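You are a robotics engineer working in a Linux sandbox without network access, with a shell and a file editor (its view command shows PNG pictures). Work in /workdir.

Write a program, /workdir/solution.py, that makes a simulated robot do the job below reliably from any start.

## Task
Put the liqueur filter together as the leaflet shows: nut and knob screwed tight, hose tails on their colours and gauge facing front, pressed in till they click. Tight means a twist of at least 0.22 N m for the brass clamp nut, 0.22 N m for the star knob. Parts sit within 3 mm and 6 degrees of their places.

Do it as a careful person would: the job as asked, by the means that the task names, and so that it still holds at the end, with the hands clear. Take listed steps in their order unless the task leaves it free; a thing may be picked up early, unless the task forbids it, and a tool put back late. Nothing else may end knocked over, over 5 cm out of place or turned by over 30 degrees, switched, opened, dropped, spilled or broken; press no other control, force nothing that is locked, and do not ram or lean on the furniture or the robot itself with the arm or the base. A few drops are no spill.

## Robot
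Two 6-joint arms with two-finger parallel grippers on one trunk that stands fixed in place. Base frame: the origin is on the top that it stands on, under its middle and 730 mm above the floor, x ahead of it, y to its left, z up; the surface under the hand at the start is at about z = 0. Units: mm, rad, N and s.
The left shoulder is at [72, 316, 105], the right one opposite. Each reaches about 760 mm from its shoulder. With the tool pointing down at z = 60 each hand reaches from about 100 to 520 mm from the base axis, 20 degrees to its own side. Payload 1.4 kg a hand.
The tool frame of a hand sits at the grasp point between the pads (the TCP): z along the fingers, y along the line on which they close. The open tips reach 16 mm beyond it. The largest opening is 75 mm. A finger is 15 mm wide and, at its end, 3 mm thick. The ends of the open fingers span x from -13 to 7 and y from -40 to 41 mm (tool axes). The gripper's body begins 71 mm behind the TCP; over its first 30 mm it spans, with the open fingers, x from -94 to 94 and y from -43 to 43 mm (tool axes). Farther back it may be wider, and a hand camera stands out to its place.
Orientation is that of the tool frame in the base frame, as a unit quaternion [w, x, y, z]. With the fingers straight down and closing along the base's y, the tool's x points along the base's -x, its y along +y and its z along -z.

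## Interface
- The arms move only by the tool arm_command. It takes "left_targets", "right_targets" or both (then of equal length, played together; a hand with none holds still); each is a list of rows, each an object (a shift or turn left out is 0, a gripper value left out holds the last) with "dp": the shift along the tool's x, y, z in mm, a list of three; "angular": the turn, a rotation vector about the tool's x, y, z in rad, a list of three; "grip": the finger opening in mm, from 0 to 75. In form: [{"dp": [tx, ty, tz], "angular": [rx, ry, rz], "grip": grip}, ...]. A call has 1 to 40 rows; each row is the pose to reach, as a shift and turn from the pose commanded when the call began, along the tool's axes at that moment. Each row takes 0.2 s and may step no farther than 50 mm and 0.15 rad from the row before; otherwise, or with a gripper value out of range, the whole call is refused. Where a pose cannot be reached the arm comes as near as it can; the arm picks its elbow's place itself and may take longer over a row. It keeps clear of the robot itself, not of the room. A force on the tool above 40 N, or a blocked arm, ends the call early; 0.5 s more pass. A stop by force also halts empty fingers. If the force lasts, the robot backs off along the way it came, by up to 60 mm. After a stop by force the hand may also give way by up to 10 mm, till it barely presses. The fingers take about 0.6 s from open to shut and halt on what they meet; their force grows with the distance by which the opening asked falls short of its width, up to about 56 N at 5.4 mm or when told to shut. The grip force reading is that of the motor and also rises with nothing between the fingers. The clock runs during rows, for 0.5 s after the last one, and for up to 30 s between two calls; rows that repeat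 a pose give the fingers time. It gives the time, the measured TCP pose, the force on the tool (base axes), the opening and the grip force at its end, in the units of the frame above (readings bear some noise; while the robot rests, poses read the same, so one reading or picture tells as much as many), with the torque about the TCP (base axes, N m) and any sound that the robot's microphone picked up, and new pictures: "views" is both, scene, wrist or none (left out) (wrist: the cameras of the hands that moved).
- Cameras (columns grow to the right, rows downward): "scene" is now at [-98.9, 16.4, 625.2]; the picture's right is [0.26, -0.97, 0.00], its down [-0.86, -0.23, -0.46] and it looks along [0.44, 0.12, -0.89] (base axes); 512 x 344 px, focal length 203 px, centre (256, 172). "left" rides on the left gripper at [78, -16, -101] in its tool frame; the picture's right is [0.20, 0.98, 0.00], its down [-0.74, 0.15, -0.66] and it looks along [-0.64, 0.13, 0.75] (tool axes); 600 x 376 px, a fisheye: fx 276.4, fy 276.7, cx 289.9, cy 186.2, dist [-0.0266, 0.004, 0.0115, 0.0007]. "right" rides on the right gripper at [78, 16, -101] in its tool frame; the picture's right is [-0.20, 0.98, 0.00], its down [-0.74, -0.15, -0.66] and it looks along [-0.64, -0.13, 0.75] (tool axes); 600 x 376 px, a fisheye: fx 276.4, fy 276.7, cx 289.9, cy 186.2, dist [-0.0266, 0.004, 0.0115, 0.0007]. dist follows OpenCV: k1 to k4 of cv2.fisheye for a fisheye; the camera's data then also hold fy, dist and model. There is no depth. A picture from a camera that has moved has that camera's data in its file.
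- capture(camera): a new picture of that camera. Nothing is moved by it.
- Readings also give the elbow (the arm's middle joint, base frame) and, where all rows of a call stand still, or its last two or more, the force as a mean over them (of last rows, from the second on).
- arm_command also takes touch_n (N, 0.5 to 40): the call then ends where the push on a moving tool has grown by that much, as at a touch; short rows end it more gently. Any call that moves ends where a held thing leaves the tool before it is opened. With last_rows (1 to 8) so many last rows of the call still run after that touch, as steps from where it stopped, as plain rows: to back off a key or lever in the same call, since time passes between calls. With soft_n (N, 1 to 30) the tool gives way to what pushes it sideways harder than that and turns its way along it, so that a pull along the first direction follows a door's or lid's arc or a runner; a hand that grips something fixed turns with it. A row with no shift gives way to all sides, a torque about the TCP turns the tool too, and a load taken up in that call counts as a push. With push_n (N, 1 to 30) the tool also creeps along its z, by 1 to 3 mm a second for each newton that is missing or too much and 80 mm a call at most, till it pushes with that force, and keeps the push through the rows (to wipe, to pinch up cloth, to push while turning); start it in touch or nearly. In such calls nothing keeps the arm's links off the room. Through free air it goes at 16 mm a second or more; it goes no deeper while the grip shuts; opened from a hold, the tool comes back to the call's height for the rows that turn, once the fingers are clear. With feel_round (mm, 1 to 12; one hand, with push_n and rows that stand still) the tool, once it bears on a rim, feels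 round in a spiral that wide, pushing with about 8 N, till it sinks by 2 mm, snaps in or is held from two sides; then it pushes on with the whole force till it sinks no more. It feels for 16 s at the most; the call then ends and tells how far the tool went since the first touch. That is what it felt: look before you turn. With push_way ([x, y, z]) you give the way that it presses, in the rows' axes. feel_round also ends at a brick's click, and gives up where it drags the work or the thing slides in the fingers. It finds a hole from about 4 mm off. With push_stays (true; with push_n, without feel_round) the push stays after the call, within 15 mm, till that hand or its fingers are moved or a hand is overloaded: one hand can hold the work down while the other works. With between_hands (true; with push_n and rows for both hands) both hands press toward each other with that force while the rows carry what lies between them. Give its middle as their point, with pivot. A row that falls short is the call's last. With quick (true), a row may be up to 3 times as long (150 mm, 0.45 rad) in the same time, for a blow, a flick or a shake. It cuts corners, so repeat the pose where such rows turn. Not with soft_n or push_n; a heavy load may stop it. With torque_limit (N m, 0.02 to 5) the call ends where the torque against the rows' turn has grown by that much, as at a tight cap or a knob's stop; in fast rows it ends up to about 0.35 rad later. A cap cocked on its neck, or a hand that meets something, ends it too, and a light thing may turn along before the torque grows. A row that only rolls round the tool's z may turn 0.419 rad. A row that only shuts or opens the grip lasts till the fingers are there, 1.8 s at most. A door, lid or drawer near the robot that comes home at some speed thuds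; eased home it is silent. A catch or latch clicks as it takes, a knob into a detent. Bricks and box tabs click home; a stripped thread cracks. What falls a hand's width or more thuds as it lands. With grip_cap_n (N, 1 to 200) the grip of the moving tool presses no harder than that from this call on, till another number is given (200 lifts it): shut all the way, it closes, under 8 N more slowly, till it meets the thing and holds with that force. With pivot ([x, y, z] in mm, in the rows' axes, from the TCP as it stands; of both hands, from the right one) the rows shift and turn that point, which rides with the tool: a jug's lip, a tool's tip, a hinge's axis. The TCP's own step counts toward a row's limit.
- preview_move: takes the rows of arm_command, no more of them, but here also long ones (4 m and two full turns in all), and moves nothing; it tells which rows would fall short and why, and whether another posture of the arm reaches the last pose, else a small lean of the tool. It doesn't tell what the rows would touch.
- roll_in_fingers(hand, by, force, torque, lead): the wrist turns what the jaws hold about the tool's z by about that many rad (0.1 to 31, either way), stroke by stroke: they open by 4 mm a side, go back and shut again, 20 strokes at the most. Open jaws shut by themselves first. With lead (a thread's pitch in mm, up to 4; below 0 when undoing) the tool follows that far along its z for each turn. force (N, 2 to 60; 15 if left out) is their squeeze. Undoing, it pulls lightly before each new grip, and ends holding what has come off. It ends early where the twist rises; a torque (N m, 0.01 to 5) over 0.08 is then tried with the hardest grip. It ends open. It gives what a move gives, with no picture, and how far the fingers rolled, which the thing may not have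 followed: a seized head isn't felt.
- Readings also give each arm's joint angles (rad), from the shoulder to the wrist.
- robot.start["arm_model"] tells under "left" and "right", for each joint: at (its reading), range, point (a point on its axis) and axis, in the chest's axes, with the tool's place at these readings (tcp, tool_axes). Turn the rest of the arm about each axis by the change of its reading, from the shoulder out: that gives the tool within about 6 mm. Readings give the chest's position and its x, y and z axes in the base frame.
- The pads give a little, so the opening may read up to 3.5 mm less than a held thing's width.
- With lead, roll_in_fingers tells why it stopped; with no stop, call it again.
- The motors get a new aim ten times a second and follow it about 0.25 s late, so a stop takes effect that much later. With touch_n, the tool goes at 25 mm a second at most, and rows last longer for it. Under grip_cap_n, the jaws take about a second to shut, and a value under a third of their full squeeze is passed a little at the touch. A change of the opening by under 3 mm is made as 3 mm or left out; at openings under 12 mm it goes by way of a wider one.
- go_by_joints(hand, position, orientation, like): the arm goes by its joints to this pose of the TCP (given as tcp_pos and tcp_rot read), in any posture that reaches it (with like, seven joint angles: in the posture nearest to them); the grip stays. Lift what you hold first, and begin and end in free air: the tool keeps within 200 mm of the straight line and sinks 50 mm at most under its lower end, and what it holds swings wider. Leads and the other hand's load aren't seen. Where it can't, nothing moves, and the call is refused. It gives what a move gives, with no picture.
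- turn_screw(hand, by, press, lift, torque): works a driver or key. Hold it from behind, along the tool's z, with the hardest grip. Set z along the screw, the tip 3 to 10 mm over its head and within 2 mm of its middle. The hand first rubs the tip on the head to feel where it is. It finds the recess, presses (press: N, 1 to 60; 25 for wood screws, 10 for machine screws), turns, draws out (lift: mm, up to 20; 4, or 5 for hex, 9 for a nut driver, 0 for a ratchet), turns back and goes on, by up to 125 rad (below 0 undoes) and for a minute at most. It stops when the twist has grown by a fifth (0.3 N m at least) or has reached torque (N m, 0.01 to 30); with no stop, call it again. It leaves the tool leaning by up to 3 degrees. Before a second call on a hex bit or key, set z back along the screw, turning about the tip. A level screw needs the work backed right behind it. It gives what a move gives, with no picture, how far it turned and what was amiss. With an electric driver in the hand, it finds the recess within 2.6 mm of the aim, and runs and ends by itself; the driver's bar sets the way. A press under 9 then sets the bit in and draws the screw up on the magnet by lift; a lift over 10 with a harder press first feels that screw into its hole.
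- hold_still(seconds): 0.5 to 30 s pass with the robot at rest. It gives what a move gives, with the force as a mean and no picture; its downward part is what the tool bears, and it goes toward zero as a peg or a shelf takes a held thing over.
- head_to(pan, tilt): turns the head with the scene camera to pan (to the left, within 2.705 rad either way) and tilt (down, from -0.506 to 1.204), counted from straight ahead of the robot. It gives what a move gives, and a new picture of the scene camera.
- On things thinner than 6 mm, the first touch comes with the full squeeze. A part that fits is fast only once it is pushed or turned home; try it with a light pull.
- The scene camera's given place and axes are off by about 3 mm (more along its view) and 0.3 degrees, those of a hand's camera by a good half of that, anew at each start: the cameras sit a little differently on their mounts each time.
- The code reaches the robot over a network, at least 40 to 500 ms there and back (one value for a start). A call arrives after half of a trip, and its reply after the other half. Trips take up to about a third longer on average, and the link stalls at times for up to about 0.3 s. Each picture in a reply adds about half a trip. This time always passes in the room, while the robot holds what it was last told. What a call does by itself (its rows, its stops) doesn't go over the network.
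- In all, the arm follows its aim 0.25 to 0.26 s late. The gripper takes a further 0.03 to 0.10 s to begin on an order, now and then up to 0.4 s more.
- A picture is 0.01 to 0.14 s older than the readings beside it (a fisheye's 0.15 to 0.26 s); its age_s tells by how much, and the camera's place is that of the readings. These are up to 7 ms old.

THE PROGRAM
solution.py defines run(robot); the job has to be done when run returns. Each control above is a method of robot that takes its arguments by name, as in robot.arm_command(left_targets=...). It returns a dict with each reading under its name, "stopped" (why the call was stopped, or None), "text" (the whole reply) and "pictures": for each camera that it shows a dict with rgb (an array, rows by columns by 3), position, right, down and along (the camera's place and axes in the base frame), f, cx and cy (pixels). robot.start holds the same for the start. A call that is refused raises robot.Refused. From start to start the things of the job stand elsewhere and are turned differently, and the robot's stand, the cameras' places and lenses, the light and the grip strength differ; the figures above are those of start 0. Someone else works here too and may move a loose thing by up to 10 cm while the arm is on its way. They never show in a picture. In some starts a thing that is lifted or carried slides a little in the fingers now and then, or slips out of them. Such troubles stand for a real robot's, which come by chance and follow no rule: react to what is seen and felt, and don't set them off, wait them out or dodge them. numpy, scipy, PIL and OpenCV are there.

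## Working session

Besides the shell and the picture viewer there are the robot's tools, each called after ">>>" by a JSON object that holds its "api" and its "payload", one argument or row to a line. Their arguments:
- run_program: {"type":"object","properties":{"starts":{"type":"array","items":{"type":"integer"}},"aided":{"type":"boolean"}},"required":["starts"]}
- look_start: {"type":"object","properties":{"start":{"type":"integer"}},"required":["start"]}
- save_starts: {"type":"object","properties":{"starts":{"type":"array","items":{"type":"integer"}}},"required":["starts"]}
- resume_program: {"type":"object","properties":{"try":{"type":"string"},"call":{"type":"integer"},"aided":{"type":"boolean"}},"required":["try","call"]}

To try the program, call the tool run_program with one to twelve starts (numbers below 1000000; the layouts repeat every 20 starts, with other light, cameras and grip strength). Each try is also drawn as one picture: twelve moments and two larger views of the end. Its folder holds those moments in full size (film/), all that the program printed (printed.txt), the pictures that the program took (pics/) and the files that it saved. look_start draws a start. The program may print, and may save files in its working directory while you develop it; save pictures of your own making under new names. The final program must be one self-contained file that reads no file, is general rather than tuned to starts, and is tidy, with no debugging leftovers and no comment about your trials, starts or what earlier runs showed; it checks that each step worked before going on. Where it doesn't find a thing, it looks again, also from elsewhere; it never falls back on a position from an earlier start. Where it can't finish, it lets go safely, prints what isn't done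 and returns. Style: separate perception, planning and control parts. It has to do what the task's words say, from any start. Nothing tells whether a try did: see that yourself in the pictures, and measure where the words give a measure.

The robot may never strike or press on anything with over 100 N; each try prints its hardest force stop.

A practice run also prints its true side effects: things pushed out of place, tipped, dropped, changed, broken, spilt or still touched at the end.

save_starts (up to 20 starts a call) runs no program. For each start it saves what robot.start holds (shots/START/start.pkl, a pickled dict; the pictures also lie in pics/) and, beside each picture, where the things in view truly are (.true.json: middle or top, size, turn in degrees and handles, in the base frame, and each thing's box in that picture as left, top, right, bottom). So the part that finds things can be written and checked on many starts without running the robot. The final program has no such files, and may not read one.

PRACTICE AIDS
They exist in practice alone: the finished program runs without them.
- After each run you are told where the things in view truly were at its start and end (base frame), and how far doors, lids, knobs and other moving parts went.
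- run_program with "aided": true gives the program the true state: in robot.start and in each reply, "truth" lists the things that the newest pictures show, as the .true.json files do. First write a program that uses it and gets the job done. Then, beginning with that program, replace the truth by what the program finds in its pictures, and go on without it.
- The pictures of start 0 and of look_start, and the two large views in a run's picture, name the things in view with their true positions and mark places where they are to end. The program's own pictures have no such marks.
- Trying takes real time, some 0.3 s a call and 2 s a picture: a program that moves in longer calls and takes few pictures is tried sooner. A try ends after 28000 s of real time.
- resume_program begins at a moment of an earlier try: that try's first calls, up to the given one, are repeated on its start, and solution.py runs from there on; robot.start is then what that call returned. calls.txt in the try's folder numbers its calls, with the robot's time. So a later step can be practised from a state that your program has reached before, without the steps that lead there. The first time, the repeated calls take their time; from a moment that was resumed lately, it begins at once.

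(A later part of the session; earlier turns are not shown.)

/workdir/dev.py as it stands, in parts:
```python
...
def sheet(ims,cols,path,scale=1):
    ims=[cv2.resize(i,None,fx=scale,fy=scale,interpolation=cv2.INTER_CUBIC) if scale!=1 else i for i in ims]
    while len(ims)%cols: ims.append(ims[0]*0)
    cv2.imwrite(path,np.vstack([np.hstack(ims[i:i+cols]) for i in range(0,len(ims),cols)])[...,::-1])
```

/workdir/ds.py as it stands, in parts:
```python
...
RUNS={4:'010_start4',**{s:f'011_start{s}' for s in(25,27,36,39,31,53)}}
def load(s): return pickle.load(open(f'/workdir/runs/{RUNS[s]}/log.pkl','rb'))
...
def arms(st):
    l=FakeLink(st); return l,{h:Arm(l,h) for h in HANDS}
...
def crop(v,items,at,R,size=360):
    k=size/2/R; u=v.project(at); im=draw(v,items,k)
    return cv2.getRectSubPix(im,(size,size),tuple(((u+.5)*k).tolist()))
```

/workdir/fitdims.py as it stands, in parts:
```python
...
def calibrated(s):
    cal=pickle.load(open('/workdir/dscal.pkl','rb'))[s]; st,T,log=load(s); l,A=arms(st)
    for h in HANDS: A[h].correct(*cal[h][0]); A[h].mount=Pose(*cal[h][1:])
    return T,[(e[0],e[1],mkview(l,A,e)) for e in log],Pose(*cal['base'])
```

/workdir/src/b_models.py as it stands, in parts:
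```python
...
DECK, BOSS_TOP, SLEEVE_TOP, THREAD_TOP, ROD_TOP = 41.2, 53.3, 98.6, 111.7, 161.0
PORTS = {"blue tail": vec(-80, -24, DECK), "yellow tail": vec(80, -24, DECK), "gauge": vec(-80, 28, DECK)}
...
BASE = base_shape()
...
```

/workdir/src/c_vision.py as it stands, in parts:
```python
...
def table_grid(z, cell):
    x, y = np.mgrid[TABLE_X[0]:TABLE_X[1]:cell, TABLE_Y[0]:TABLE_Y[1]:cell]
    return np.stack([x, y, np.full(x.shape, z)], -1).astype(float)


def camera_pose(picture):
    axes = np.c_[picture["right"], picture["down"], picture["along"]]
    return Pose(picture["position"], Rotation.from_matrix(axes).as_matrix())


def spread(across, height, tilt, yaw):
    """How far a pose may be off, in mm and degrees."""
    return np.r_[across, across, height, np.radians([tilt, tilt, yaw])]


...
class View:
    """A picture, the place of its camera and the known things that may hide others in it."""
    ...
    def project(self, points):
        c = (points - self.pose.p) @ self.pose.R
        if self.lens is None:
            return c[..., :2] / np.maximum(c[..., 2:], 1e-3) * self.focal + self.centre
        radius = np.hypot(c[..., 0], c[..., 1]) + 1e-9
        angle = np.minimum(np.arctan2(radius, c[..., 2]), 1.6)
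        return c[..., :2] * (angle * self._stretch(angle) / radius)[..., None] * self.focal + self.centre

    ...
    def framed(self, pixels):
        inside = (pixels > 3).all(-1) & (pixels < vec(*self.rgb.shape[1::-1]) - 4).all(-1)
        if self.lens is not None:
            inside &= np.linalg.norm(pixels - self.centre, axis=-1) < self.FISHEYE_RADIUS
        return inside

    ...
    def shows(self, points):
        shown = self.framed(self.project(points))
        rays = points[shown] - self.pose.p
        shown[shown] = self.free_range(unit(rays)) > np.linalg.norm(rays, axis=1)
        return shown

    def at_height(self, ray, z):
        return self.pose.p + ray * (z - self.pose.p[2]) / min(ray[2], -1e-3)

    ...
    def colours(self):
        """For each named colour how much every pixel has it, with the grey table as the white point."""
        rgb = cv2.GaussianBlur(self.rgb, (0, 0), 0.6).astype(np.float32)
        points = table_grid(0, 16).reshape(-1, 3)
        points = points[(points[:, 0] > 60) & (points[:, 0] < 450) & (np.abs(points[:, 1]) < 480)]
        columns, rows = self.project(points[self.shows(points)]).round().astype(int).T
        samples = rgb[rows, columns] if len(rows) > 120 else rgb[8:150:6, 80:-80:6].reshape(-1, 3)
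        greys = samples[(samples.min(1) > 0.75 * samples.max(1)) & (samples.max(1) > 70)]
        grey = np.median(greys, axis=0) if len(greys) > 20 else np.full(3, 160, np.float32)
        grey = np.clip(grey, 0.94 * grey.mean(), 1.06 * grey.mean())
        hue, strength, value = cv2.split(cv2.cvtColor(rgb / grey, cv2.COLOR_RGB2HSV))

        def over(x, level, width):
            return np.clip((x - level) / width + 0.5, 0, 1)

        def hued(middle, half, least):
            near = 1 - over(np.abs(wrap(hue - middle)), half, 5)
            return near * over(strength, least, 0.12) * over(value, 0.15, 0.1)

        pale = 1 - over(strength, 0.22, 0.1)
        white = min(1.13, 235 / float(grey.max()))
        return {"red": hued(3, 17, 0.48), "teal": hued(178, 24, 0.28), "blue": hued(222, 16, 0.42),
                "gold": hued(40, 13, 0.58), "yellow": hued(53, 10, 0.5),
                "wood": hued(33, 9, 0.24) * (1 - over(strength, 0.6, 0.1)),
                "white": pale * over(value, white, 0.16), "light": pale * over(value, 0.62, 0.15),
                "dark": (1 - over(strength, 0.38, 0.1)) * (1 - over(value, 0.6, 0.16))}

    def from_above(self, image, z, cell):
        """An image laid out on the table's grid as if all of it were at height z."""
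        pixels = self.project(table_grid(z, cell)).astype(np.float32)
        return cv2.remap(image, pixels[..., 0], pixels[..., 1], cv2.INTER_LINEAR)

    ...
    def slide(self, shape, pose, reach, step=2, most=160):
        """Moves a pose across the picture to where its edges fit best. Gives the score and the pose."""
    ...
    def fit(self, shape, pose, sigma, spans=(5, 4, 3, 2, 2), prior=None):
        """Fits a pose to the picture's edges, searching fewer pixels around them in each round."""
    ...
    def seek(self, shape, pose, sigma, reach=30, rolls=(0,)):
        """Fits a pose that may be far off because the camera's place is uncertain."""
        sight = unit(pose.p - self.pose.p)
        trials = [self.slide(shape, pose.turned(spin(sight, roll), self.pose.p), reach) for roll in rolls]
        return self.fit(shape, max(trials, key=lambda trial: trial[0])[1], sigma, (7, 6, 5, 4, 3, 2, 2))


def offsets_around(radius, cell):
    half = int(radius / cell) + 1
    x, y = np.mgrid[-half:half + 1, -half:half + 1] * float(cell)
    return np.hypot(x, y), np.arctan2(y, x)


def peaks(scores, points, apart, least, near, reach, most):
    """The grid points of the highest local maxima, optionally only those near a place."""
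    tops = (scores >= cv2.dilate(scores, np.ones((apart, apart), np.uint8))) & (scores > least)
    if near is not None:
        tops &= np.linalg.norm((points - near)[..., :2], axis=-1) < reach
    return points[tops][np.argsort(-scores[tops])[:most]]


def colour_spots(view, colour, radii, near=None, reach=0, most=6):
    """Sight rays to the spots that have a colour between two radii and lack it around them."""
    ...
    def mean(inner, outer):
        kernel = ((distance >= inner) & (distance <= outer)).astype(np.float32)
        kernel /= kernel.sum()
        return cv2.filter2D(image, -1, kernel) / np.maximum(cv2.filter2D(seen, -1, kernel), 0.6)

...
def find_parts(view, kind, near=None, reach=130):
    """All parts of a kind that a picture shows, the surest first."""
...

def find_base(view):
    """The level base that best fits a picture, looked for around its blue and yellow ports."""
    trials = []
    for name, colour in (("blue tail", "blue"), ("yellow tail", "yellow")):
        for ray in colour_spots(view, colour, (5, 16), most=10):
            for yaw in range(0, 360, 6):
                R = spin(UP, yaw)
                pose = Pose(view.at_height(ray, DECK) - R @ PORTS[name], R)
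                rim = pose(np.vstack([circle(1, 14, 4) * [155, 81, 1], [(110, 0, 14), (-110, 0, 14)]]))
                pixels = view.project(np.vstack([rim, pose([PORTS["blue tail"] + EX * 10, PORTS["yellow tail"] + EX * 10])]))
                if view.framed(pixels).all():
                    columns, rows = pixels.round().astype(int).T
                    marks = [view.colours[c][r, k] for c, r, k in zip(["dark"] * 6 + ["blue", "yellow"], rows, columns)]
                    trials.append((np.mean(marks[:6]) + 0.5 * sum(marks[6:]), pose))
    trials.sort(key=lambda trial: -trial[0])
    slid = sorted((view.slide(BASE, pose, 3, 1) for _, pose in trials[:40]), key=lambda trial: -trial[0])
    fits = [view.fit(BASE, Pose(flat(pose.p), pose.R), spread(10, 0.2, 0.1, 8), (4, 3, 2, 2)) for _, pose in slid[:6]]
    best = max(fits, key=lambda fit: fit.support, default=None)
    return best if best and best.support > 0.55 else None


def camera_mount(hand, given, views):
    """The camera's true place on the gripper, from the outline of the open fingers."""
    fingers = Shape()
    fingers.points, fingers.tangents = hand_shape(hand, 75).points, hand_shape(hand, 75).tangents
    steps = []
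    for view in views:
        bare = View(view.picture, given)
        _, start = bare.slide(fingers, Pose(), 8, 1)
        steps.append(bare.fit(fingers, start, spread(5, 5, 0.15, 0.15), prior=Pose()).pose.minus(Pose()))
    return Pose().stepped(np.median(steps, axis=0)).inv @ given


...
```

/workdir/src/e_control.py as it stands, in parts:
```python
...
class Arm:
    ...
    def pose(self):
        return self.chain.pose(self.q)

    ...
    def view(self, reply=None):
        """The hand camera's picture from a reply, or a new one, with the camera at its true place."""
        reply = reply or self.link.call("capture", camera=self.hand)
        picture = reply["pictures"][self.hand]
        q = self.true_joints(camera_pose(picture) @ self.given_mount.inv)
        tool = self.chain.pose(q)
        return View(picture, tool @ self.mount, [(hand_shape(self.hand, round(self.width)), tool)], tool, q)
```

```bash
cd /workdir; cat ds.py; echo ------; cat t13.py; echo ------; cat solution.py; echo -----; cat fitdims.py | head -60; cat t5.py
```

```text
import sys; sys.path.insert(0,'/workdir/src'); sys.path.insert(0,'/workdir')
import pickle,glob,cv2,numpy as np
from dev import sheet
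np.set_printoptions(precision=2,suppress=True,linewidth=170)
RUNS={4:'010_start4',**{s:f'011_start{s}' for s in(25,27,36,39,31,53)}}
def load(s): return pickle.load(open(f'/workdir/runs/{RUNS[s]}/log.pkl','rb'))
from e_control import *
class FakeLink:
    def __init__(s,st): s.readings=dict(st); s.robot=s; s.start=st
def arms(st):
    l=FakeLink(st); return l,{h:Arm(l,h) for h in HANDS}
def mkview(l,A,e):
    tag,h,w,r=e; l.readings.update(r)
    if h=='scene': return View(r['pictures'][h],camera_pose(r['pictures'][h]))
    A[h].way=w; return A[h].view(r)
def draw(v,items,k=3,col=(255,0,255)):
    im=cv2.resize(v.rgb,None,fx=k,fy=k,interpolation=cv2.INTER_CUBIC)
    for shape,pose in items:
        P,T,_=v.visible_edges(shape,pose)
        for u in (v.project(pose(P))+.5)*k-.5: cv2.circle(im,tuple((u*4).round().astype(int)),3,col,-1,cv2.LINE_AA,2)
    return im
def crop(v,items,at,R,size=360):
    k=size/2/R; u=v.project(at); im=draw(v,items,k)
    return cv2.getRectSubPix(im,(size,size),tuple(((u+.5)*k).tolist()))
------
from ds import *
import time
T0=pickle.load(open('truth0.pkl','rb'))
def test(name,v,T):
    t=[x for x in T if x['name']=='filter base'][0]; t0=time.time(); g=find_base(v)
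    print(name,None if g is None else ('%.2f'%g.support,(g.pose.p-flat(t['centre']))[:2].round(),round(wrap(g.pose.yaw-t['yaw']),1)),'%.1fs'%(time.time()-t0),end=' | ')
for s in range(20):
    st=pickle.load(open(f'shots/{s}/start.pkl','rb')); P=st['pictures']['scene']; test(s,View(P,camera_pose(P)),T0[s])
for s in RUNS:
    st,T,log=load(s); P=log[4][3]['pictures']['scene']; test(s,View(P,camera_pose(P)),T)
------
import sys; sys.path.insert(0,"/workdir/src"); sys.path.insert(0,"/workdir")
from e_control import *
import pickle
np.set_printoptions(precision=2,suppress=True,linewidth=170)
def run(robot):
    link=Link(robot); A={h:Arm(link,h) for h in HANDS}; log=[]; T=[]
    def note(r):
        for x in r.get('truth',[]):
            if not any(y['name']==x['name'] and norm(np.array(y['centre'])-x['centre'])<3 for y in T): T.append(x)
    note(robot.start)
    def go(a,pose,tag,level=200,**k):
        q=a.joints(pose,0.02)
        if q is None: print('unreach',tag); return
        q0,q1=raised(a,a.q,level),raised(a,q,level)
        path=[a.q+(q0-a.q)*t for t in(.3,.6,1)]+[q0+(q1-q0)*t for t in np.linspace(0,1,12)]+[q1+(q-q1)*t for t in(.3,.6,1)]
        r=a.follow(path,rest=1,**(dict(views='wrist') if tag else {}),**k)
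        if r['short']: print('short',tag,r['text'][-300:])
        if tag: log.append((tag,a.hand,a.way.copy(),r)); note(r)
    L,R=A['left'],A['right']
    go(L,radial_pose(L,55,230,200,17),'survey',grip=12); go(R,radial_pose(R,0,230,200,17),'survey',grip=12)
    for pan in(0.55,-0.5,0):
        r=link.call('head_to',pan=pan,tilt=1.05); log.append(('scene','scene',None,r)); note(r)
    B=flat([x for x in T if x['name']=='filter base'][0]['centre'])
    for a in(L,R):
        d=B-a.chain.foot; az=heading(d); r=norm(d)
        for daz,rr,z,p,roll in((0,min(r-90,380),205,18,0),(18,min(r-130,330),195,12,-30),(-12,min(r-30,440),210,26,25)):
            P=radial_pose(a,az+daz,rr,z,p); go(a,Pose(P.p,P.R@spin(UP,-roll)),'cal')
        for az in ((-50,15,85) if a is L else (40,-12)):
            go(a,radial_pose(a,az,170,170,5),'survey',level=170)
        go(a,radial_pose(a,50 if a is L else 0,230,215,20),'')
    for a,names in((L,['drain disc','drain disc','filter pad','brass clamp nut','star knob']),(R,['bowl seal','blue hose tail','yellow hose tail','pressure gauge','filter bowl'])):
        used=[]
        for n in names:
            c=[x for x in T if x['name']==n and x not in used]
            if not c: print('no',n); continue
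            x=min(c,key=lambda x:x['centre'][0]) if not used else c[0]; used.append(x)
            p=np.array(x['centre']); p[2]=x['foot_top_z'][1]; d=p-a.chain.foot; r=norm(d[:2])
            for pitch,back in (((40,45),(15,80)) if n=='filter bowl' else ((0 if r<330 else 20,65),)):
                Rm=hand_turn(heading(d),pitch); go(a,Pose(p-Rm[:,2]*(back+8),Rm),n,level=160,grip=75)
        go(a,radial_pose(a,50 if a is L else 0,230,215,20),'')
    pickle.dump((robot.start,T,log),open('log.pkl','wb'))
-----
from ds import *
def refine(make,D,free,obs,rounds=(3,2,2),sig=spread(20,20,10,10)):
    "obs: list of [view,pose]; alternate pose fit and Schur-reduced dimension update"
    D=dict(D)
    for span in rounds:
        S=make(D); H=np.eye(len(free))*.3; g=np.zeros(len(free)); sup=[]
        Ss=[make({**D,k:D[k]+1e-3}) for k in free]
        for o in obs:
            v=o[0]; f=v.fit(S,o[1],sig,(span+1,span)); o[1]=p=f.pose; sup.append(f.support)
            eye=p.inv(v.pose.p); PA,TA=S.edges(eye); P,T,_=v.visible_edges(S,p)
            if len(P)<10: continue
            from scipy.spatial import cKDTree
            idx=cKDTree(np.c_[PA,TA]).query(np.c_[P,T])[1]; tg,n,w=v.match(p,P,T,span)
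            m=lambda X:((v.project(X)-tg)*n).sum(1); e=m(p(P)); w=w/(1+(e/(.3*span))**2)
            h=np.array([.1,.1,.1,1e-3,1e-3,1e-3]); Jp=np.stack([m(p.stepped(d)(P))-e for d in np.diag(h)],1)/h
            Jd=[]
            for s2 in Ss:
                P2=s2.edges(eye)[0]; Jd.append((m(p(P2[idx]))-e)/1e-3 if len(P2)==len(PA) else e*0)
            Jd=np.stack(Jd,1); A=Jp.T@(Jp*w[:,None])+np.diag(sig**-2); Bm=Jp.T@(Jd*w[:,None])
            H+=Jd.T@(Jd*w[:,None])-Bm.T@np.linalg.solve(A,Bm); g+=Jd.T@(w*e)-Bm.T@np.linalg.solve(A,Jp.T@(w*e))
        d=-np.linalg.solve(H,g)
        for k,x in zip(free,d): D[k]+=float(np.clip(1.3*x,-2,2))
    print({k:round(x,2) for k,x in D.items()},'support',np.round(np.mean(sup),2),'sd',np.sqrt(np.diag(np.linalg.inv(H)))*.5)
    return D
def calibrated(s):
    cal=pickle.load(open('/workdir/dscal.pkl','rb'))[s]; st,T,log=load(s); l,A=arms(st)
    for h in HANDS: A[h].correct(*cal[h][0]); A[h].mount=Pose(*cal[h][1:])
    return T,[(e[0],e[1],mkview(l,A,e)) for e in log],Pose(*cal['base'])
from ds import *
import time
B=base_shape(); out={}
for s in RUNS:
    st,T,log=load(s); l,A=arms(st); t0=time.time()
    t=[x for x in T if x['name']=='filter base'][0]; TB=Pose(flat(t['centre']),spin(UP,t['yaw']))
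    v=mkview(l,A,log[4]); b=v.seek(B,TB,spread(10,.3,.2,5),4).pose; b0=b=Pose(flat(b.p),spin(UP,b.yaw))
    for h in HANDS:
        V=[mkview(l,A,e) for e in log if e[1]==h and e[3][h+'_grip_width']>70][:4]
        A[h].mount=camera_mount(h,A[h].given_mount,V)
    for it in range(2):
        S=[]
        for e in log:
            if e[0]=='cal' or it and e[0]=='survey':
                v=mkview(l,A,e); g=v.seek(B,b,spread(30,30,8,8),*((30,np.arange(-8,9,2)) if it==0 else (8,)))
                if g.support>.55 and g.share>.5: S.append((A[e[1]],v,g))
        off,b=arm_errors(list(A.values()),S,b0); print(s,len(S),np.degrees([o[0] for o in off]).ravel(),(b.minus(TB)*[1,1,1,57,57,57])[[0,1,5]])
        for a,o in zip(A.values(),off): a.correct(*o)
    R=[]
    for e in log:
        if e[1]!='scene':
            v=mkview(l,A,e); g=v.seek(B,b,spread(30,30,8,8),8)
            if g.share>.5 and g.support>.5: R.append(g.pose.minus(b)*[1,1,1,57,57,57])
    print('   n',len(R),'rms',np.sqrt((np.array(R)**2).mean(0)))
    out[s]={h:(o,A[h].mount.p,A[h].mount.R) for h,o in zip(HANDS,off)}; out[s]['base']=(b.p,b.R)
pickle.dump(out,open('dscal.pkl','wb'))
```

View /workdir/start0/pics/000_scene.png

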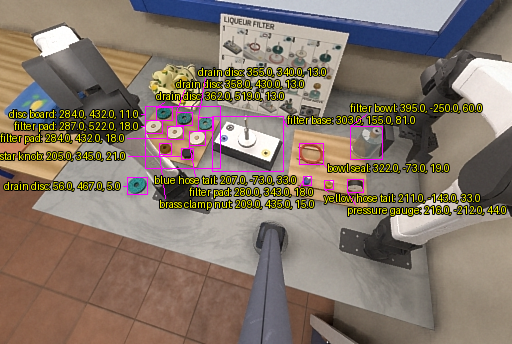

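```bash
cd /workdir; cat > t14.py <<'E'
from ds import *
T0=pickle.load(open('truth0.pkl','rb'))
ims=[]
def test(name,v,T):
    t=[x for x in T if x['name']=='filter base'][0]; TB=Pose(flat(t['centre']),spin(UP,t['yaw']))
    g=v.seek(BASE,TB,spread(10,.2,.1,8),4)
    out=[]
    for n,c in(("blue tail","blue"),("yellow tail","yellow")):
        rays=colour_spots(v,c,(5,16),most=10); d=[norm(v.at_height(r,DECK)-TB(PORTS[n])) for r in rays]
        out.append((len(rays),round(min(d,default=-1))))
    print(name,'%.2f'%g.support,out)
    ims.append(crop(v,[],TB(UP*40),45,240))
for s in range(20):
    st=pickle.load(open(f'shots/{s}/start.pkl','rb')); P=st['pictures']['scene']; test(s,View(P,camera_pose(P)),T0[s])
for s in RUNS:
    st,T,log=load(s); P=log[4][3]['pictures']['scene']; test(s,View(P,camera_pose(P)),T)
import inspect; print(inspect.getsource(sheet))
sheet(ims,7,'v/a.png') if 0 else None
pickle.dump(ims,open('/tmp/ims.pkl','wb'))
E
python3 t14.py
```

```text
0 0.68 [(0, -1), (5, 225)]
1 0.78 [(0, -1), (5, 293)]
2 0.90 [(2, 2), (5, 402)]
3 0.82 [(2, 2), (5, 313)]
4 0.75 [(1, 220), (3, 299)]
5 0.74 [(1, 166), (3, 245)]
6 0.76 [(2, 2), (5, 264)]
7 0.77 [(2, 5), (4, 5)]
8 0.68 [(2, 2), (3, 351)]
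9 0.75 [(2, 4), (3, 236)]
10 0.88 [(1, 161), (3, 273)]
11 0.75 [(1, 3), (3, 319)]
12 0.69 [(1, 2), (3, 215)]
13 0.76 [(2, 4), (3, 228)]
14 0.68 [(1, 282), (3, 200)]
15 0.81 [(3, 742), (4, 370)]
16 0.66 [(6, 9), (4, 11)]
17 0.82 [(1, 239), (6, 6)]
18 0.66 [(2, 227), (3, 216)]
19 0.73 [(2, 9), (5, 319)]
4 0.78 [(1, 220), (4, 298)]
25 0.81 [(2, 2), (4, 249)]
27 0.72 [(3, 240), (4, 227)]
36 0.75 [(9, 118), (4, 285)]
39 0.76 [(2, 1), (5, 312)]
31 0.75 [(2, 7), (4, 327)]
53 0.73 [(9, 6), (4, 230)]
def sheet(ims,cols,path,scale=1):
    ims=[cv2.resize(i,None,fx=scale,fy=scale,interpolation=cv2.INTER_CUBIC) if scale!=1 else i for i in ims]
    while len(ims)%cols: ims.append(ims[0]*0)
    cv2.imwrite(path,np.vstack([np.hstack(ims[i:i+cols]) for i in range(0,len(ims),cols)])[...,::-1])
```

```bash
cd /workdir; python3 -c "
from ds import *
sheet(pickle.load(open('/tmp/ims.pkl','rb')),7,'v/a.png',0.8)"
```

```text
(no output)
```

View /workdir/v/a.png

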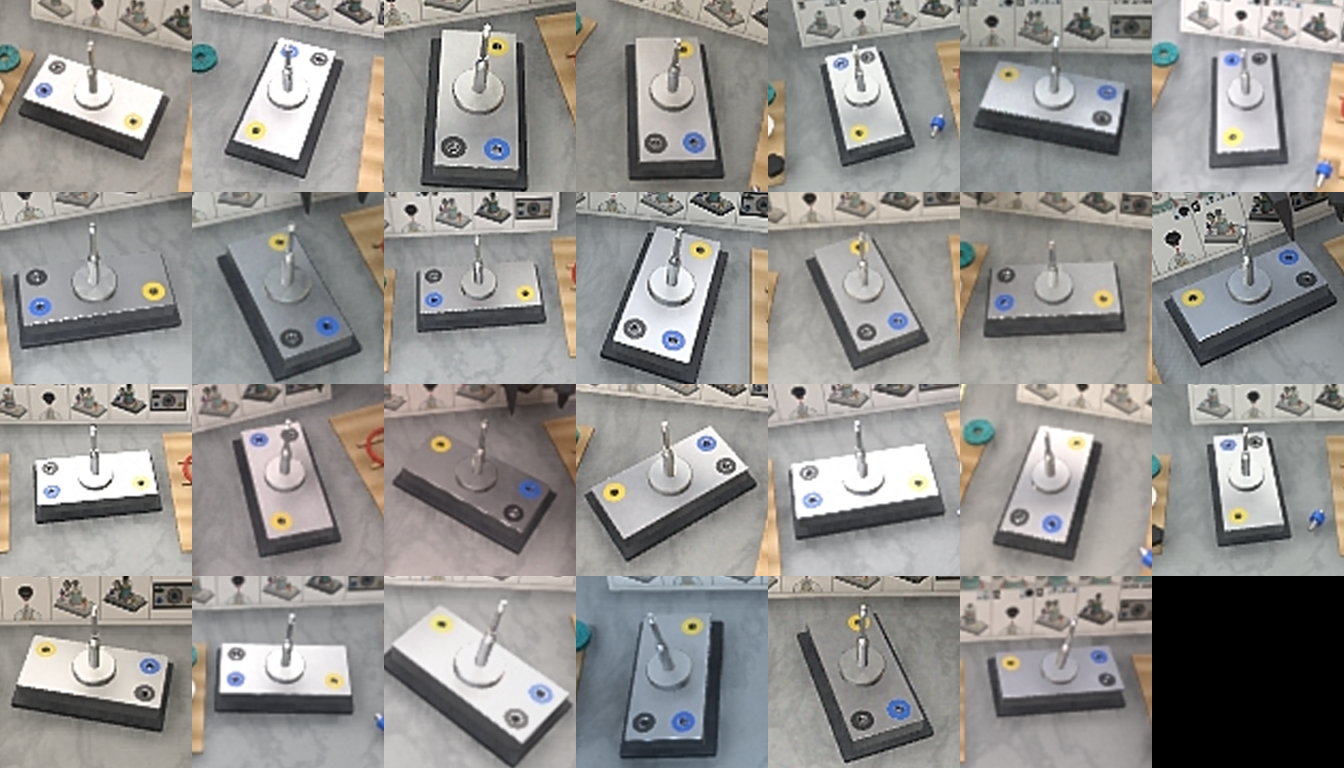

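```bash
cd /workdir; cat > t14.py <<'E'
from fitdims import *
def tab(v,T):
    P=table_grid(0,12).reshape(-1,3); P=P[(P[:,0]>60)&(P[:,0]<450)&(np.abs(P[:,1])<480)]
    for x in T:
        P=P[np.linalg.norm(P[:,:2]-x['centre'][:2],axis=1)>(200 if 'board' in x['name'] else 150 if 'base' in x['name'] else 60)]
    P=P[v.shows(P)]
    if len(P)<30: return None
    c,r=v.project(P).round().astype(int).T; return np.median(v.rgb[r,c],0)
for s in RUNS:
    T,V,b=calibrated(s)
    for h in('scene','left','right'):
        G=np.array([g for g in (tab(v,T) for t,hh,v in V if hh==h) if g is not None])
        m=G.mean(1); C=G/m[:,None]
        print(s,h,len(G),'bright',m.min().round(),np.median(m).round(),m.max().round(),'chroma',np.median(C,0),C.std(0))
print([x['name'] for x in T])
E
python3 t14.py
```

```text
4 scene 3 bright 169.0 170.0 172.0 chroma [0.99 1.01 1.  ] [0. 0. 0.]
4 left 7 bright 144.0 201.0 242.0 chroma [1.   1.   1.01] [0.01 0.   0.01]
4 right 6 bright 134.0 184.0 215.0 chroma [0.97 1.01 1.02] [0.01 0.   0.01]
25 scene 3 bright 161.0 161.0 161.0 chroma [1.03 1.01 0.96] [0. 0. 0.]
25 left 8 bright 142.0 162.0 181.0 chroma [1.01 1.01 0.98] [0.01 0.   0.01]
25 right 7 bright 131.0 162.0 184.0 chroma [1.   1.02 0.99] [0.01 0.01 0.01]
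27 scene 3 bright 160.0 160.0 160.0 chroma [0.99 1.   1.01] [0. 0. 0.]
27 left 12 bright 118.0 156.0 178.0 chroma [0.96 1.   1.04] [0.01 0.   0.01]
27 right 7 bright 118.0 154.0 169.0 chroma [0.97 1.   1.03] [0.01 0.   0.01]
36 scene 3 bright 168.0 179.0 187.0 chroma [1.03 1.   0.98] [0.01 0.   0.01]
36 left 12 bright 147.0 170.0 212.0 chroma [1.05 1.   0.96] [0.07 0.01 0.08]
36 right 6 bright 134.0 150.0 186.0 chroma [1.05 0.99 0.97] [0.03 0.01 0.03]
39 scene 3 bright 119.0 120.0 120.0 chroma [0.9  1.01 1.09] [0. 0. 0.]
39 left 5 bright 101.0 114.0 152.0 chroma [0.99 0.99 1.02] [0. 0. 0.]
39 right 12 bright 87.0 129.0 170.0 chroma [0.96 1.   1.04] [0.01 0.01 0.02]
31 scene 3 bright 157.0 170.0 173.0 chroma [1.01 1.01 0.98] [0. 0. 0.]
31 left 9 bright 121.0 181.0 202.0 chroma [0.98 1.01 1.01] [0.01 0.   0.01]
31 right 8 bright 117.0 189.0 219.0 chroma [1.04 1.   0.97] [0.01 0.01 0.02]
53 scene 3 bright 151.0 157.0 159.0 chroma [1.05 0.99 0.96] [0. 0. 0.]
53 left 12 bright 140.0 164.0 176.0 chroma [1.03 1.   0.98] [0.06 0.01 0.06]
53 right 6 bright 142.0 160.0 169.0 chroma [1.06 0.99 0.95] [0.01 0.   0.02]
['filter base', 'drain disc', 'filter pad', 'drain disc', 'filter pad', 'drain disc', 'filter pad', 'drain disc', 'bowl seal', 'filter bowl', 'brass clamp nut', 'star knob', 'blue hose tail', 'yellow hose tail', 'pressure gauge', 'disc board', 'filter leaflet', 'folded blue t-shirt', 'bowl board', 'terracotta tile']
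```

```bash
cd /workdir; python3 - <<'E'
import re
s=open('src/c_vision.py').read()
a=s.index('def find_base(view):'); b=s.index('def camera_mount')
s=s[:a]+'''def find_base(view):
    """The level base that best fits a picture, looked for at pairs of a bluish and a yellowish ring."""
    light = np.log(view.rgb.astype(np.float32) + 20)
    blueness = view.from_above(light[..., 2] - light[..., :2].mean(-1), DECK, 3)
    distance, _ = offsets_around(24, 3)
    ring, around = (distance > 6) & (distance < 14), (distance > 18) & (distance < 24)
    rings = cv2.filter2D(blueness, -1, ring / ring.sum() - around / around.sum())
    points = table_grid(DECK, 3)
    rings *= view.framed(view.project(points))
    span = PORTS["yellow tail"] - PORTS["blue tail"]
    trials = []
    for blue in peaks(rings, points, 7, 0.03, None, 0, 80):
        for yellow in peaks(-rings, points, 7, 0.03, blue, norm(span) + 12, 30):
            if norm(yellow - blue) > norm(span) - 12:
                R = spin(UP, heading(yellow - blue))
                trials.append(view.slide(BASE, Pose((blue + yellow) / 2 - R @ (PORTS["blue tail"] + span / 2), R), 1, 1))
    trials.sort(key=lambda trial: -trial[0])
    fits = [view.fit(BASE, Pose(flat(pose.p), pose.R), spread(10, 0.2, 0.1, 8), (4, 3, 2, 2)) for _, pose in trials[:5]]
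    best = max(fits, key=lambda fit: fit.support, default=None)
    return best if best and best.support > 0.55 else None


'''+s[b:]
s=s.replace("0.75 * samples.max(1)","0.72 * samples.max(1)").replace("0.94 * grey.mean(), 1.06 * grey.mean()","0.9 * grey.mean(), 1.1 * grey.mean()")
open('src/c_vision.py','w').write(s)
E
python3 t13.py
```

```text
0 ('0.68', array([-0.,  3.]), 0.5) 1.9s | 1 ('0.78', array([3., 0.]), 0.8) 1.7s | 2 ('0.90', array([1., 2.]), 0.4) 1.5s | 3 ('0.82', array([2., 1.]), 0.2) 1.7s | 4 ('0.75', array([5., 1.]), -0.4) 1.6s | 5 ('0.74', array([-0.,  2.]), 0.6) 1.4s | 6 ('0.76', array([-1.,  2.]), 0.4) 1.5s | 7 ('0.77', array([2., 1.]), -0.3) 1.7s | 8 ('0.68', array([-0.,  1.]), 0.2) 1.5s | 9 ('0.75', array([2., 1.]), 0.1) 1.6s | 10 ('0.88', array([-1.,  1.]), 0.3) 1.7s | 11 ('0.75', array([-1., -1.]), 0.0) 1.6s | 12 ('0.69', array([-3.,  2.]), -0.5) 1.4s | 13 ('0.76', array([-3., -2.]), 0.1) 1.6s | 14 ('0.68', array([ 6., -0.]), -0.7) 1.5s | 15 ('0.81', array([6., 3.]), -0.3) 1.5s | 16 ('0.67', array([5., 5.]), -0.1) 1.5s | 17 ('0.82', array([1., 2.]), -0.5) 1.8s | 18 ('0.66', array([-0., -0.]), -0.1) 1.6s | 19 ('0.74', array([-0.,  7.]), 0.5) 1.6s | 4 ('0.78', array([4., 2.]), -0.3) 1.6s | 25 ('0.81', array([2., 2.]), 0.2) 1.5s | 27 ('0.72', array([5., 5.]), -0.3) 1.5s | 36 ('0.75', array([4., 2.]), -0.1) 1.6s | 39 ('0.76', array([-2.,  0.]), 0.3) 1.8s | 31 ('0.75', array([4., 2.]), 0.2) 1.6s | 53 ('0.73', array([ 1., -4.]), 0.0) 1.5s | 
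```

```bash
cd /workdir; cat > t15.py <<'E'
from fitdims import *
import time
NAMES={'seal':'bowl seal','clamp nut':'brass clamp nut','bowl':'filter bowl','blue tail':'blue hose tail','yellow tail':'yellow hose tail','gauge':'pressure gauge'}
ims=[]
for s in [int(a) for a in sys.argv[1].split(',')]:
    T,V,b=calibrated(s)
    for K in KINDS:
        if len(sys.argv)>2 and K.name not in sys.argv[2].split(','): continue
        tr=[np.array(x['centre']) for x in T if x['name']==NAMES.get(K.name,K.name)]
        t0=time.time(); hit={};miss={};fp=[]
        for i,(tag,h,v) in enumerate(V):
            if h=='scene' and i!=4: continue
            v.blockers=v.blockers[:1 if h!='scene' else 0]+[(BASE,b)]
            F=find_parts(v,K); c='scene' if h=='scene' else 'near' if tag not in('survey','cal') else 'far'
            ok=set()
            for f in F:
                m=f.pose(K.shape.ball[0]); d=[norm(m-t) for t in tr]
                if d and min(d)<(22 if h=='scene' else 14): ok.add(int(np.argmin(d))); hit.setdefault(c,[]).append(f.score)
                else: fp.append((i,round(f.score,2),m.round().tolist(),round(min(d,default=-1)))); ims.append(crop(v,[(K.shape,f.pose)],m,K.shape.ball[1]*v.focal[0]/norm(m-v.pose.p)*1.6,160))
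            for j,t in enumerate(tr):
                if j not in ok and v.shows(t+np.vstack([circle(K.shape.ball[1],0,8)])).all() and (h=='scene' or norm(t-v.pose.p)<380):
                    miss.setdefault(c,[]).append((i,round(norm(t-v.pose.p)))); im=crop(v,[],t,K.shape.ball[1]*v.focal[0]/norm(t-v.pose.p)*1.6,160); im[:6]=(255,0,0); cv2.putText(im,f'{s}/{i}',(2,20),0,.5,(255,0,0),1); ims.append(im)
        print(s,K.name,'%.1fs'%((time.time()-t0)/len(V)),{c:(len(x),round(min(x),2)) for c,x in hit.items()},'MISS',miss,'FP',len(fp),fp[:3])
if ims: sheet(ims[:60],10,'v/a.png')
E
python3 t15.py 4,25
```

```text
4 seal 0.1s {'far': (9, np.float64(0.77)), 'scene': (1, np.float64(0.89)), 'near': (4, np.float64(0.83))} MISS {} FP 0 []
4 drain disc 0.0s {'far': (14, np.float64(0.87)), 'scene': (4, np.float64(0.8)), 'near': (14, np.float64(0.79))} MISS {} FP 1 [(12, np.float64(0.87), [413.0, 214.0, 9.0], 16)]
4 filter pad 0.1s {'scene': (3, np.float64(0.97)), 'far': (14, np.float64(0.74)), 'near': (11, np.float64(0.65))} MISS {'near': [(20, 306)]} FP 0 []
4 clamp nut 0.0s {'scene': (1, np.float64(0.87)), 'far': (4, np.float64(0.82)), 'near': (4, np.float64(0.85))} MISS {} FP 0 []
4 star knob 0.1s {'scene': (1, np.float64(0.93)), 'far': (5, np.float64(0.78)), 'near': (3, np.float64(0.82))} MISS {} FP 2 [(20, np.float64(0.68), [252.0, 54.0, 18.0], 114), (22, np.float64(0.69), [266.0, -58.0, 17.0], 227)]
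4 bowl 0.5s {'far': (2, np.float64(0.61)), 'near': (2, np.float64(0.64))} MISS {'scene': [(4, 847)]} FP 5 [(5, np.float64(0.58), [336.0, 184.0, 61.0], 608), (16, np.float64(0.68), [198.0, 378.0, 59.0], 819), (18, np.float64(0.61), [288.0, 316.0, 64.0], 743)]
4 blue tail 0.1s {'far': (6, np.float64(0.71)), 'scene': (1, np.float64(0.69)), 'near': (3, np.float64(0.7))} MISS {'far': [(14, 311)], 'near': [(22, 209), (24, 328)]} FP 0 []
4 yellow tail 0.1s {'scene': (1, np.float64(0.59)), 'far': (4, np.float64(0.55)), 'near': (2, np.float64(0.84))} MISS {} FP 3 [(4, np.float64(0.73), [539.0, 465.0, 17.0], 811), (4, np.float64(0.69), [493.0, 322.0, 11.0], 661), (4, np.float64(0.69), [528.0, 320.0, 12.0], 673)]
4 gauge 2.0s {'far': (2, np.float64(0.85)), 'near': (1, np.float64(0.87))} MISS {'scene': [(4, 772)]} FP 7 [(1, np.float64(0.71), [272.0, -64.0, 12.0], 289), (4, np.float64(0.66), [268.0, 37.0, 24.0], 388), (7, np.float64(0.82), [274.0, -364.0, 41.0], 15)]
25 seal 0.1s {'far': (8, np.float64(0.77)), 'scene': (1, np.float64(0.89)), 'near': (3, np.float64(0.83))} MISS {} FP 0 []
25 drain disc 0.0s {'far': (18, np.float64(0.82)), 'scene': (4, np.float64(0.84)), 'near': (15, np.float64(0.77))} MISS {} FP 1 [(22, np.float64(0.75), [420.0, 224.0, 8.0], 18)]
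25 filter pad 0.1s {'scene': (3, np.float64(0.97)), 'far': (12, np.float64(0.77)), 'near': (14, np.float64(0.67))} MISS {} FP 0 []
25 clamp nut 0.0s {'scene': (1, np.float64(0.91)), 'far': (5, np.float64(0.86)), 'near': (4, np.float64(0.86))} MISS {} FP 0 []
25 star knob 0.1s {'scene': (1, np.float64(0.87)), 'far': (6, np.float64(0.73)), 'near': (3, np.float64(0.79))} MISS {} FP 0 []
25 bowl 0.5s {'far': (1, np.float64(0.63)), 'near': (2, np.float64(0.64))} MISS {'scene': [(4, 883)], 'near': [(22, 357)]} FP 6 [(13, np.float64(0.63), [394.0, 185.0, 57.0], 593), (15, np.float64(0.67), [195.0, -295.0, 51.0], 275), (16, np.float64(0.63), [189.0, 381.0, 57.0], 828)]
25 blue tail 0.1s {'scene': (1, np.float64(0.66)), 'far': (3, np.float64(0.72)), 'near': (2, np.float64(0.76))} MISS {'far': [(5, 376)], 'near': [(22, 203)]} FP 4 [(5, np.float64(0.72), [278.0, -186.0, 10.0], 17), (6, np.float64(0.67), [278.0, -191.0, 13.0], 20), (8, np.float64(0.64), [276.0, -188.0, 12.0], 17)]
25 yellow tail 0.1s {'scene': (1, np.float64(0.67)), 'far': (5, np.float64(0.76)), 'near': (3, np.float64(0.76))} MISS {} FP 3 [(4, np.float64(0.77), [491.0, 327.0, 19.0], 657), (4, np.float64(0.71), [529.0, 322.0, 12.0], 666), (4, np.float64(0.64), [521.0, 461.0, 29.0], 794)]
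25 gauge 2.0s {'scene': (1, np.float64(0.75)), 'far': (2, np.float64(0.68)), 'near': (3, np.float64(0.64))} MISS {} FP 9 [(5, np.float64(0.75), [220.0, -322.0, 8.0], 19), (9, np.float64(0.83), [354.0, 47.0, 11.0], 378), (9, np.float64(0.65), [237.0, 145.0, 11.0], 451)]
```

View /workdir/v/a.png

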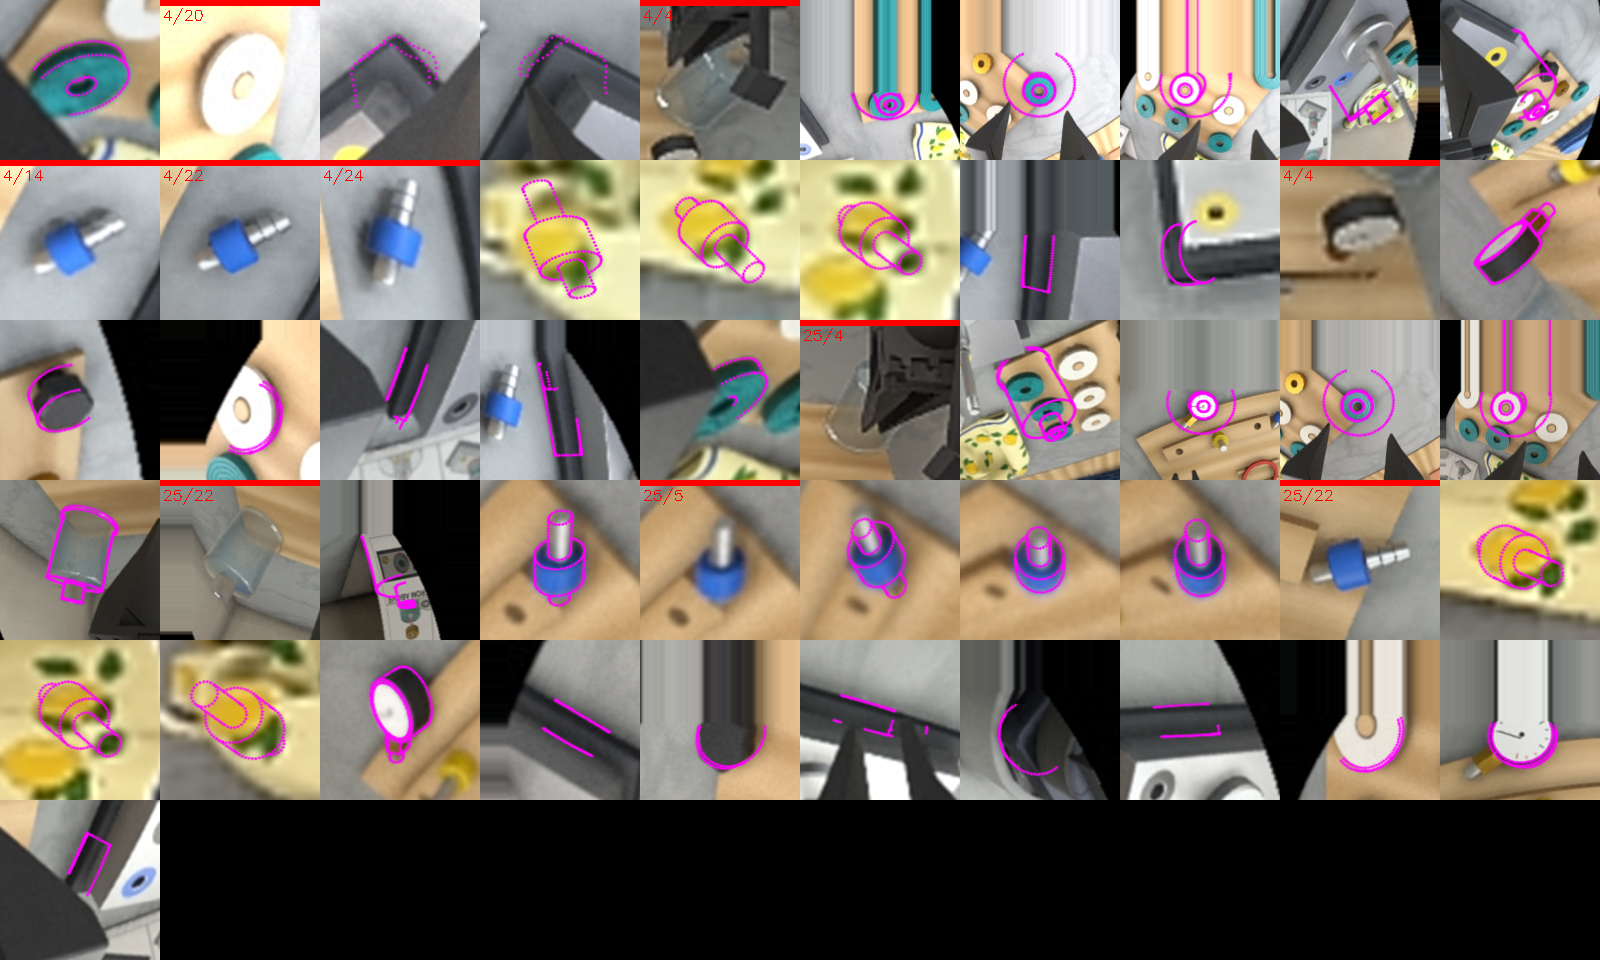

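```bash
cd /workdir; python3 - <<'E'
import pickle,numpy as np
T0=pickle.load(open('truth0.pkl','rb'))
job={'filter base','drain disc','filter pad','bowl seal','filter bowl','brass clamp nut','star knob','blue hose tail','yellow hose tail','pressure gauge'}
print(T0[0][0])
for s in range(20):
    T=T0[s]; b=[x for x in T if x['name']=='filter base'][0]
    f=lambda x:'%s(%d,%d|%s y%d top%d)'%(x['name'].replace('filter ','')[:14],*x['centre'][:2],'x'.join('%d'%v for v in x['size'][:2]) if 'board' not in x['name'] else '',x.get('yaw',0),x['foot_top_z'][1])
    print(s,'B(%d,%d,%d)'%(*b['centre'][:2],b['yaw']),' '.join(f(x) for x in T if x['name'] not in job))
E
```

```text
{'name': 'filter base', 'centre': [303.0, 155.0, 81.0], 'size': [230.0, 130.0, 161.0], 'yaw': -98.0, 'tilt': 0, 'foot_top_z': [0.0, 161.0], 'box': [212, 116, 283, 171]}
0 B(303,155,-98) disc board(284,432| y-92 top21)
1 B(295,116,175) disc board(289,463| y-95 top21)Traceback (most recent call last):
  File "<stdin>", line 8, in <module>
  File "<stdin>", line 8, in <genexpr>
  File "<stdin>", line 7, in <lambda>
KeyError: 'size'
```

```bash
cd /workdir; python3 - <<'E'
from ds import *
T0=pickle.load(open('truth0.pkl','rb'))
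job={'filter base','drain disc','filter pad','bowl seal','filter bowl','brass clamp nut','star knob','blue hose tail','yellow hose tail','pressure gauge','disc board','bowl board'}
f=lambda x:'%s(%d,%d|%s y%d top%d)'%(x['name'].replace('filter ','')[:14],*x['centre'][:2],'x'.join('%d'%v for v in x.get('size',[0,0])[:2]),x.get('yaw',0),x.get('foot_top_z',[0,0])[1])
for s,T in [(s,T0[s]) for s in range(20)]+[(s,load(s)[1]) for s in RUNS]:
    b=[x for x in T if x['name']=='filter base'][0]
    print(s,'B(%d,%d,%d)'%(*b['centre'][:2],b['yaw']),' '.join(f(x) for x in T if x['name'] not in job))
print([x for x in T if 'leaflet' in x['name']])
E
```

```text
0 B(303,155,-98) 
1 B(295,116,175) 
2 B(307,-180,-17) lemon print te(530,253|0x0 y0 top0)
3 B(292,146,26) 
4 B(358,9,-172) 
5 B(407,-4,78) 
6 B(304,140,-164) 
7 B(354,-78,-91) 
8 B(340,-209,3) 
9 B(351,-2,-88) 
10 B(358,-4,-10) 
11 B(340,-11,19) 
12 B(291,104,-77) 
13 B(394,-189,95) 
14 B(360,-14,-87) 
15 B(308,-175,176) lemon print te(530,253|0x0 y0 top0)
16 B(342,-195,45) leaflet(613,-250|420x193 y-93 top265)
17 B(291,148,136) 
18 B(348,-39,-90) 
19 B(301,168,1) 
4 B(358,9,-172) leaflet(626,-83|420x193 y-88 top265)
25 B(407,-4,78) leaflet(631,26|420x193 y-89 top265)
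27 B(354,-78,-91) folded blue t-(334,728|189x229 y-90 top64) leaflet(622,-80|420x193 y-87 top265)
36 B(342,-195,45) leaflet(613,-250|420x193 y-93 top265) folded blue t-(334,628|189x229 y-90 top64) terracotta til(140,638|100x100 y-90 top9)
39 B(301,168,1) 
31 B(340,-11,19) leaflet(606,-5|420x193 y-89 top265) lemon print te(580,403|0x0 y0 top0)
53 B(394,-189,95) leaflet(602,-194|420x193 y-87 top265) folded blue t-(334,628|189x229 y-90 top64) terracotta til(140,638|100x100 y-90 top9)
[{'name': 'filter leaflet', 'centre': [602.0, -194.0, 133.0], 'size': [420.0, 193.0, 265.0], 'yaw': -87.0, 'tilt': 0, 'foot_top_z': [0.0, 265.0]}]
```

```bash
cd /workdir; python3 - <<'E'
from ds import *
st,T,log=load(4); l,A=arms(st); c=A['left'].model
print(c.tool.inv(c.points)); print(c.axes@c.tool.R); print(c.low,c.high,c.points)
r=log[6][3]; print({k:v for k,v in r.items() if k not in('pictures','truth','text')})
for x in T: print(x)
E
```

```text
[[ 335.59    5.45   53.55]
 [ 316.      4.92   12.46]
 [ 207.95    1.86 -228.4 ]
 [ -43.95   -0.59 -240.35]
 [ -83.47   -0.35 -166.33]
 [ -44.02    0.03 -131.04]]
[[-0.01  0.01  1.  ]
 [-0.01  1.   -0.01]
 [-0.01  1.   -0.01]
 [-0.01  1.   -0.01]
 [-1.   -0.01 -0.  ]
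 [ 0.    0.   -1.  ]]
[-2.58 -1.54  0.03 -1.54  0.03 -2.06] [3.02 2.06 3.05 1.54 3.11 2.06] [[ 59.9 299.9  64.2]
 [ 79.9 299.7 105.1]
 [190.3 298.6 344.9]
 [442.3 296.1 354.4]
 [481.1 295.7 280. ]
 [441.3 295.8 245.1]]
{'stopped': None, 't': 18.2, 'left_tcp_pos': [315.9, 174.3, 205.1], 'left_tcp_rot': [0.154, 0.467, 0.871, 0.005], 'left_ft_force': [0.5, -1.3, 2.1], 'left_wrist_torque': [-0.02, -0.02, 0.04], 'left_grip_width': 12.0, 'left_grip_force': 0.1, 'left_joint angles': [0.538, -0.042, 0.0, 1.545, 1.332, 1.595, -0.449], 'left_elbow': [68.0, 295.0, 369.1], 'right_tcp_pos': [289.1, -303.8, 198.2], 'right_tcp_rot': [0.146, 0.001, 0.989, -0.004], 'right_ft_force': [0.7, -0.8, 0.9], 'right_wrist_torque': [-0.01, 0.04, -0.01], 'right_grip_width': 11.7, 'right_grip_force': 0.0, 'right_joint angles': [-0.01, -0.222, 0.0, 1.717, 1.354, 1.576, -0.009], 'right_elbow': [21.9, -299.9, 363.1], "left joints allow a turn about the tool's z of": [1.571, -2.618], 'chest position': [-0.1, -0.1, 105.1], 'chest axes': [[1.0, 0.0, 0.0], [0.0, 1.0, 0.0], [0.0, 0.0, 1.0]], 'head pan, tilt': [-0.002, 1.049], 'short': False}
{'name': 'filter base', 'centre': [358.0, 9.0, 81.0], 'size': [230.0, 130.0, 161.0], 'yaw': -172.0, 'tilt': 0, 'foot_top_z': [0.0, 161.0]}
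{'name': 'drain disc', 'centre': [409.0, 407.0, 13.0], 'size': [58.0, 58.0, 10.0], 'yaw': 90.0, 'tilt': 0, 'foot_top_z': [8.0, 18.0]}
{'name': 'filter pad', 'centre': [325.0, 381.0, 18.0], 'size': [58.0, 58.0, 4.0], 'yaw': 91.0, 'tilt': 0, 'foot_top_z': [16.0, 20.0]}
{'name': 'drain disc', 'centre': [402.0, 292.0, 13.0], 'size': [58.0, 58.0, 10.0], 'yaw': 91.0, 'tilt': 0, 'foot_top_z': [8.0, 18.0]}
{'name': 'filter pad', 'centre': [327.0, 291.0, 18.0], 'size': [58.0, 58.0, 4.0], 'yaw': 91.0, 'tilt': 0, 'foot_top_z': [16.0, 20.0]}
{'name': 'drain disc', 'centre': [404.0, 202.0, 13.0], 'size': [58.0, 58.0, 10.0], 'yaw': 91.0, 'tilt': 0, 'foot_top_z': [8.0, 18.0]}
{'name': 'filter pad', 'centre': [329.0, 201.0, 18.0], 'size': [58.0, 58.0, 4.0], 'yaw': 91.0, 'tilt': 0, 'foot_top_z': [16.0, 20.0]}
{'name': 'drain disc', 'centre': [224.0, 403.0, 13.0], 'size': [58.0, 58.0, 10.0], 'yaw': 9.0, 'tilt': 0, 'foot_top_z': [8.0, 18.0]}
{'name': 'bowl seal', 'centre': [383.0, -218.0, 19.0], 'size': [83.0, 83.0, 5.0], 'yaw': 90.0, 'tilt': 0, 'foot_top_z': [16.0, 21.0]}
{'name': 'filter bowl', 'centre': [370.0, -423.0, 59.0], 'size': [82.0, 82.0, 105.0], 'yaw': 177.0, 'tilt': 11, 'foot_top_z': [0.0, 119.0]}
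{'name': 'brass clamp nut', 'centre': [252.0, 289.0, 15.0], 'size': [37.0, 37.0, 14.0], 'yaw': 91.0, 'tilt': 0, 'foot_top_z': [8.0, 22.0]}
{'name': 'star knob', 'centre': [246.0, 168.0, 21.0], 'size': [40.0, 40.0, 26.0], 'yaw': -154.0, 'tilt': 0, 'foot_top_z': [8.0, 34.0]}
{'name': 'blue hose tail', 'centre': [284.0, -115.0, 12.0], 'size': [24.0, 24.0, 48.0], 'yaw': -121.0, 'tilt': 90, 'foot_top_z': [-1.0, 25.0]}
{'name': 'yellow hose tail', 'centre': [241.0, -289.0, 20.0], 'size': [24.0, 24.0, 48.0], 'yaw': 0.0, 'tilt': 90, 'foot_top_z': [6.0, 34.0]}
{'name': 'pressure gauge', 'centre': [268.0, -351.0, 44.0], 'size': [45.0, 18.0, 71.0], 'yaw': -90.0, 'tilt': 0, 'foot_top_z': [9.0, 80.0]}
{'name': 'disc board', 'centre': [327.0, 291.0, 11.0], 'size': [270.0, 218.0, 21.0], 'yaw': -89.0, 'tilt': 0, 'foot_top_z': [0.0, 21.0]}
{'name': 'bowl board', 'centre': [353.0, -281.0, 10.0], 'size': [260.0, 270.0, 20.0], 'yaw': -90.0, 'tilt': 0, 'foot_top_z': [0.0, 20.0]}
{'name': 'filter leaflet', 'centre': [626.0, -83.0, 133.0], 'size': [420.0, 193.0, 265.0], 'yaw': -88.0, 'tilt': 0, 'foot_top_z': [0.0, 265.0]}
```

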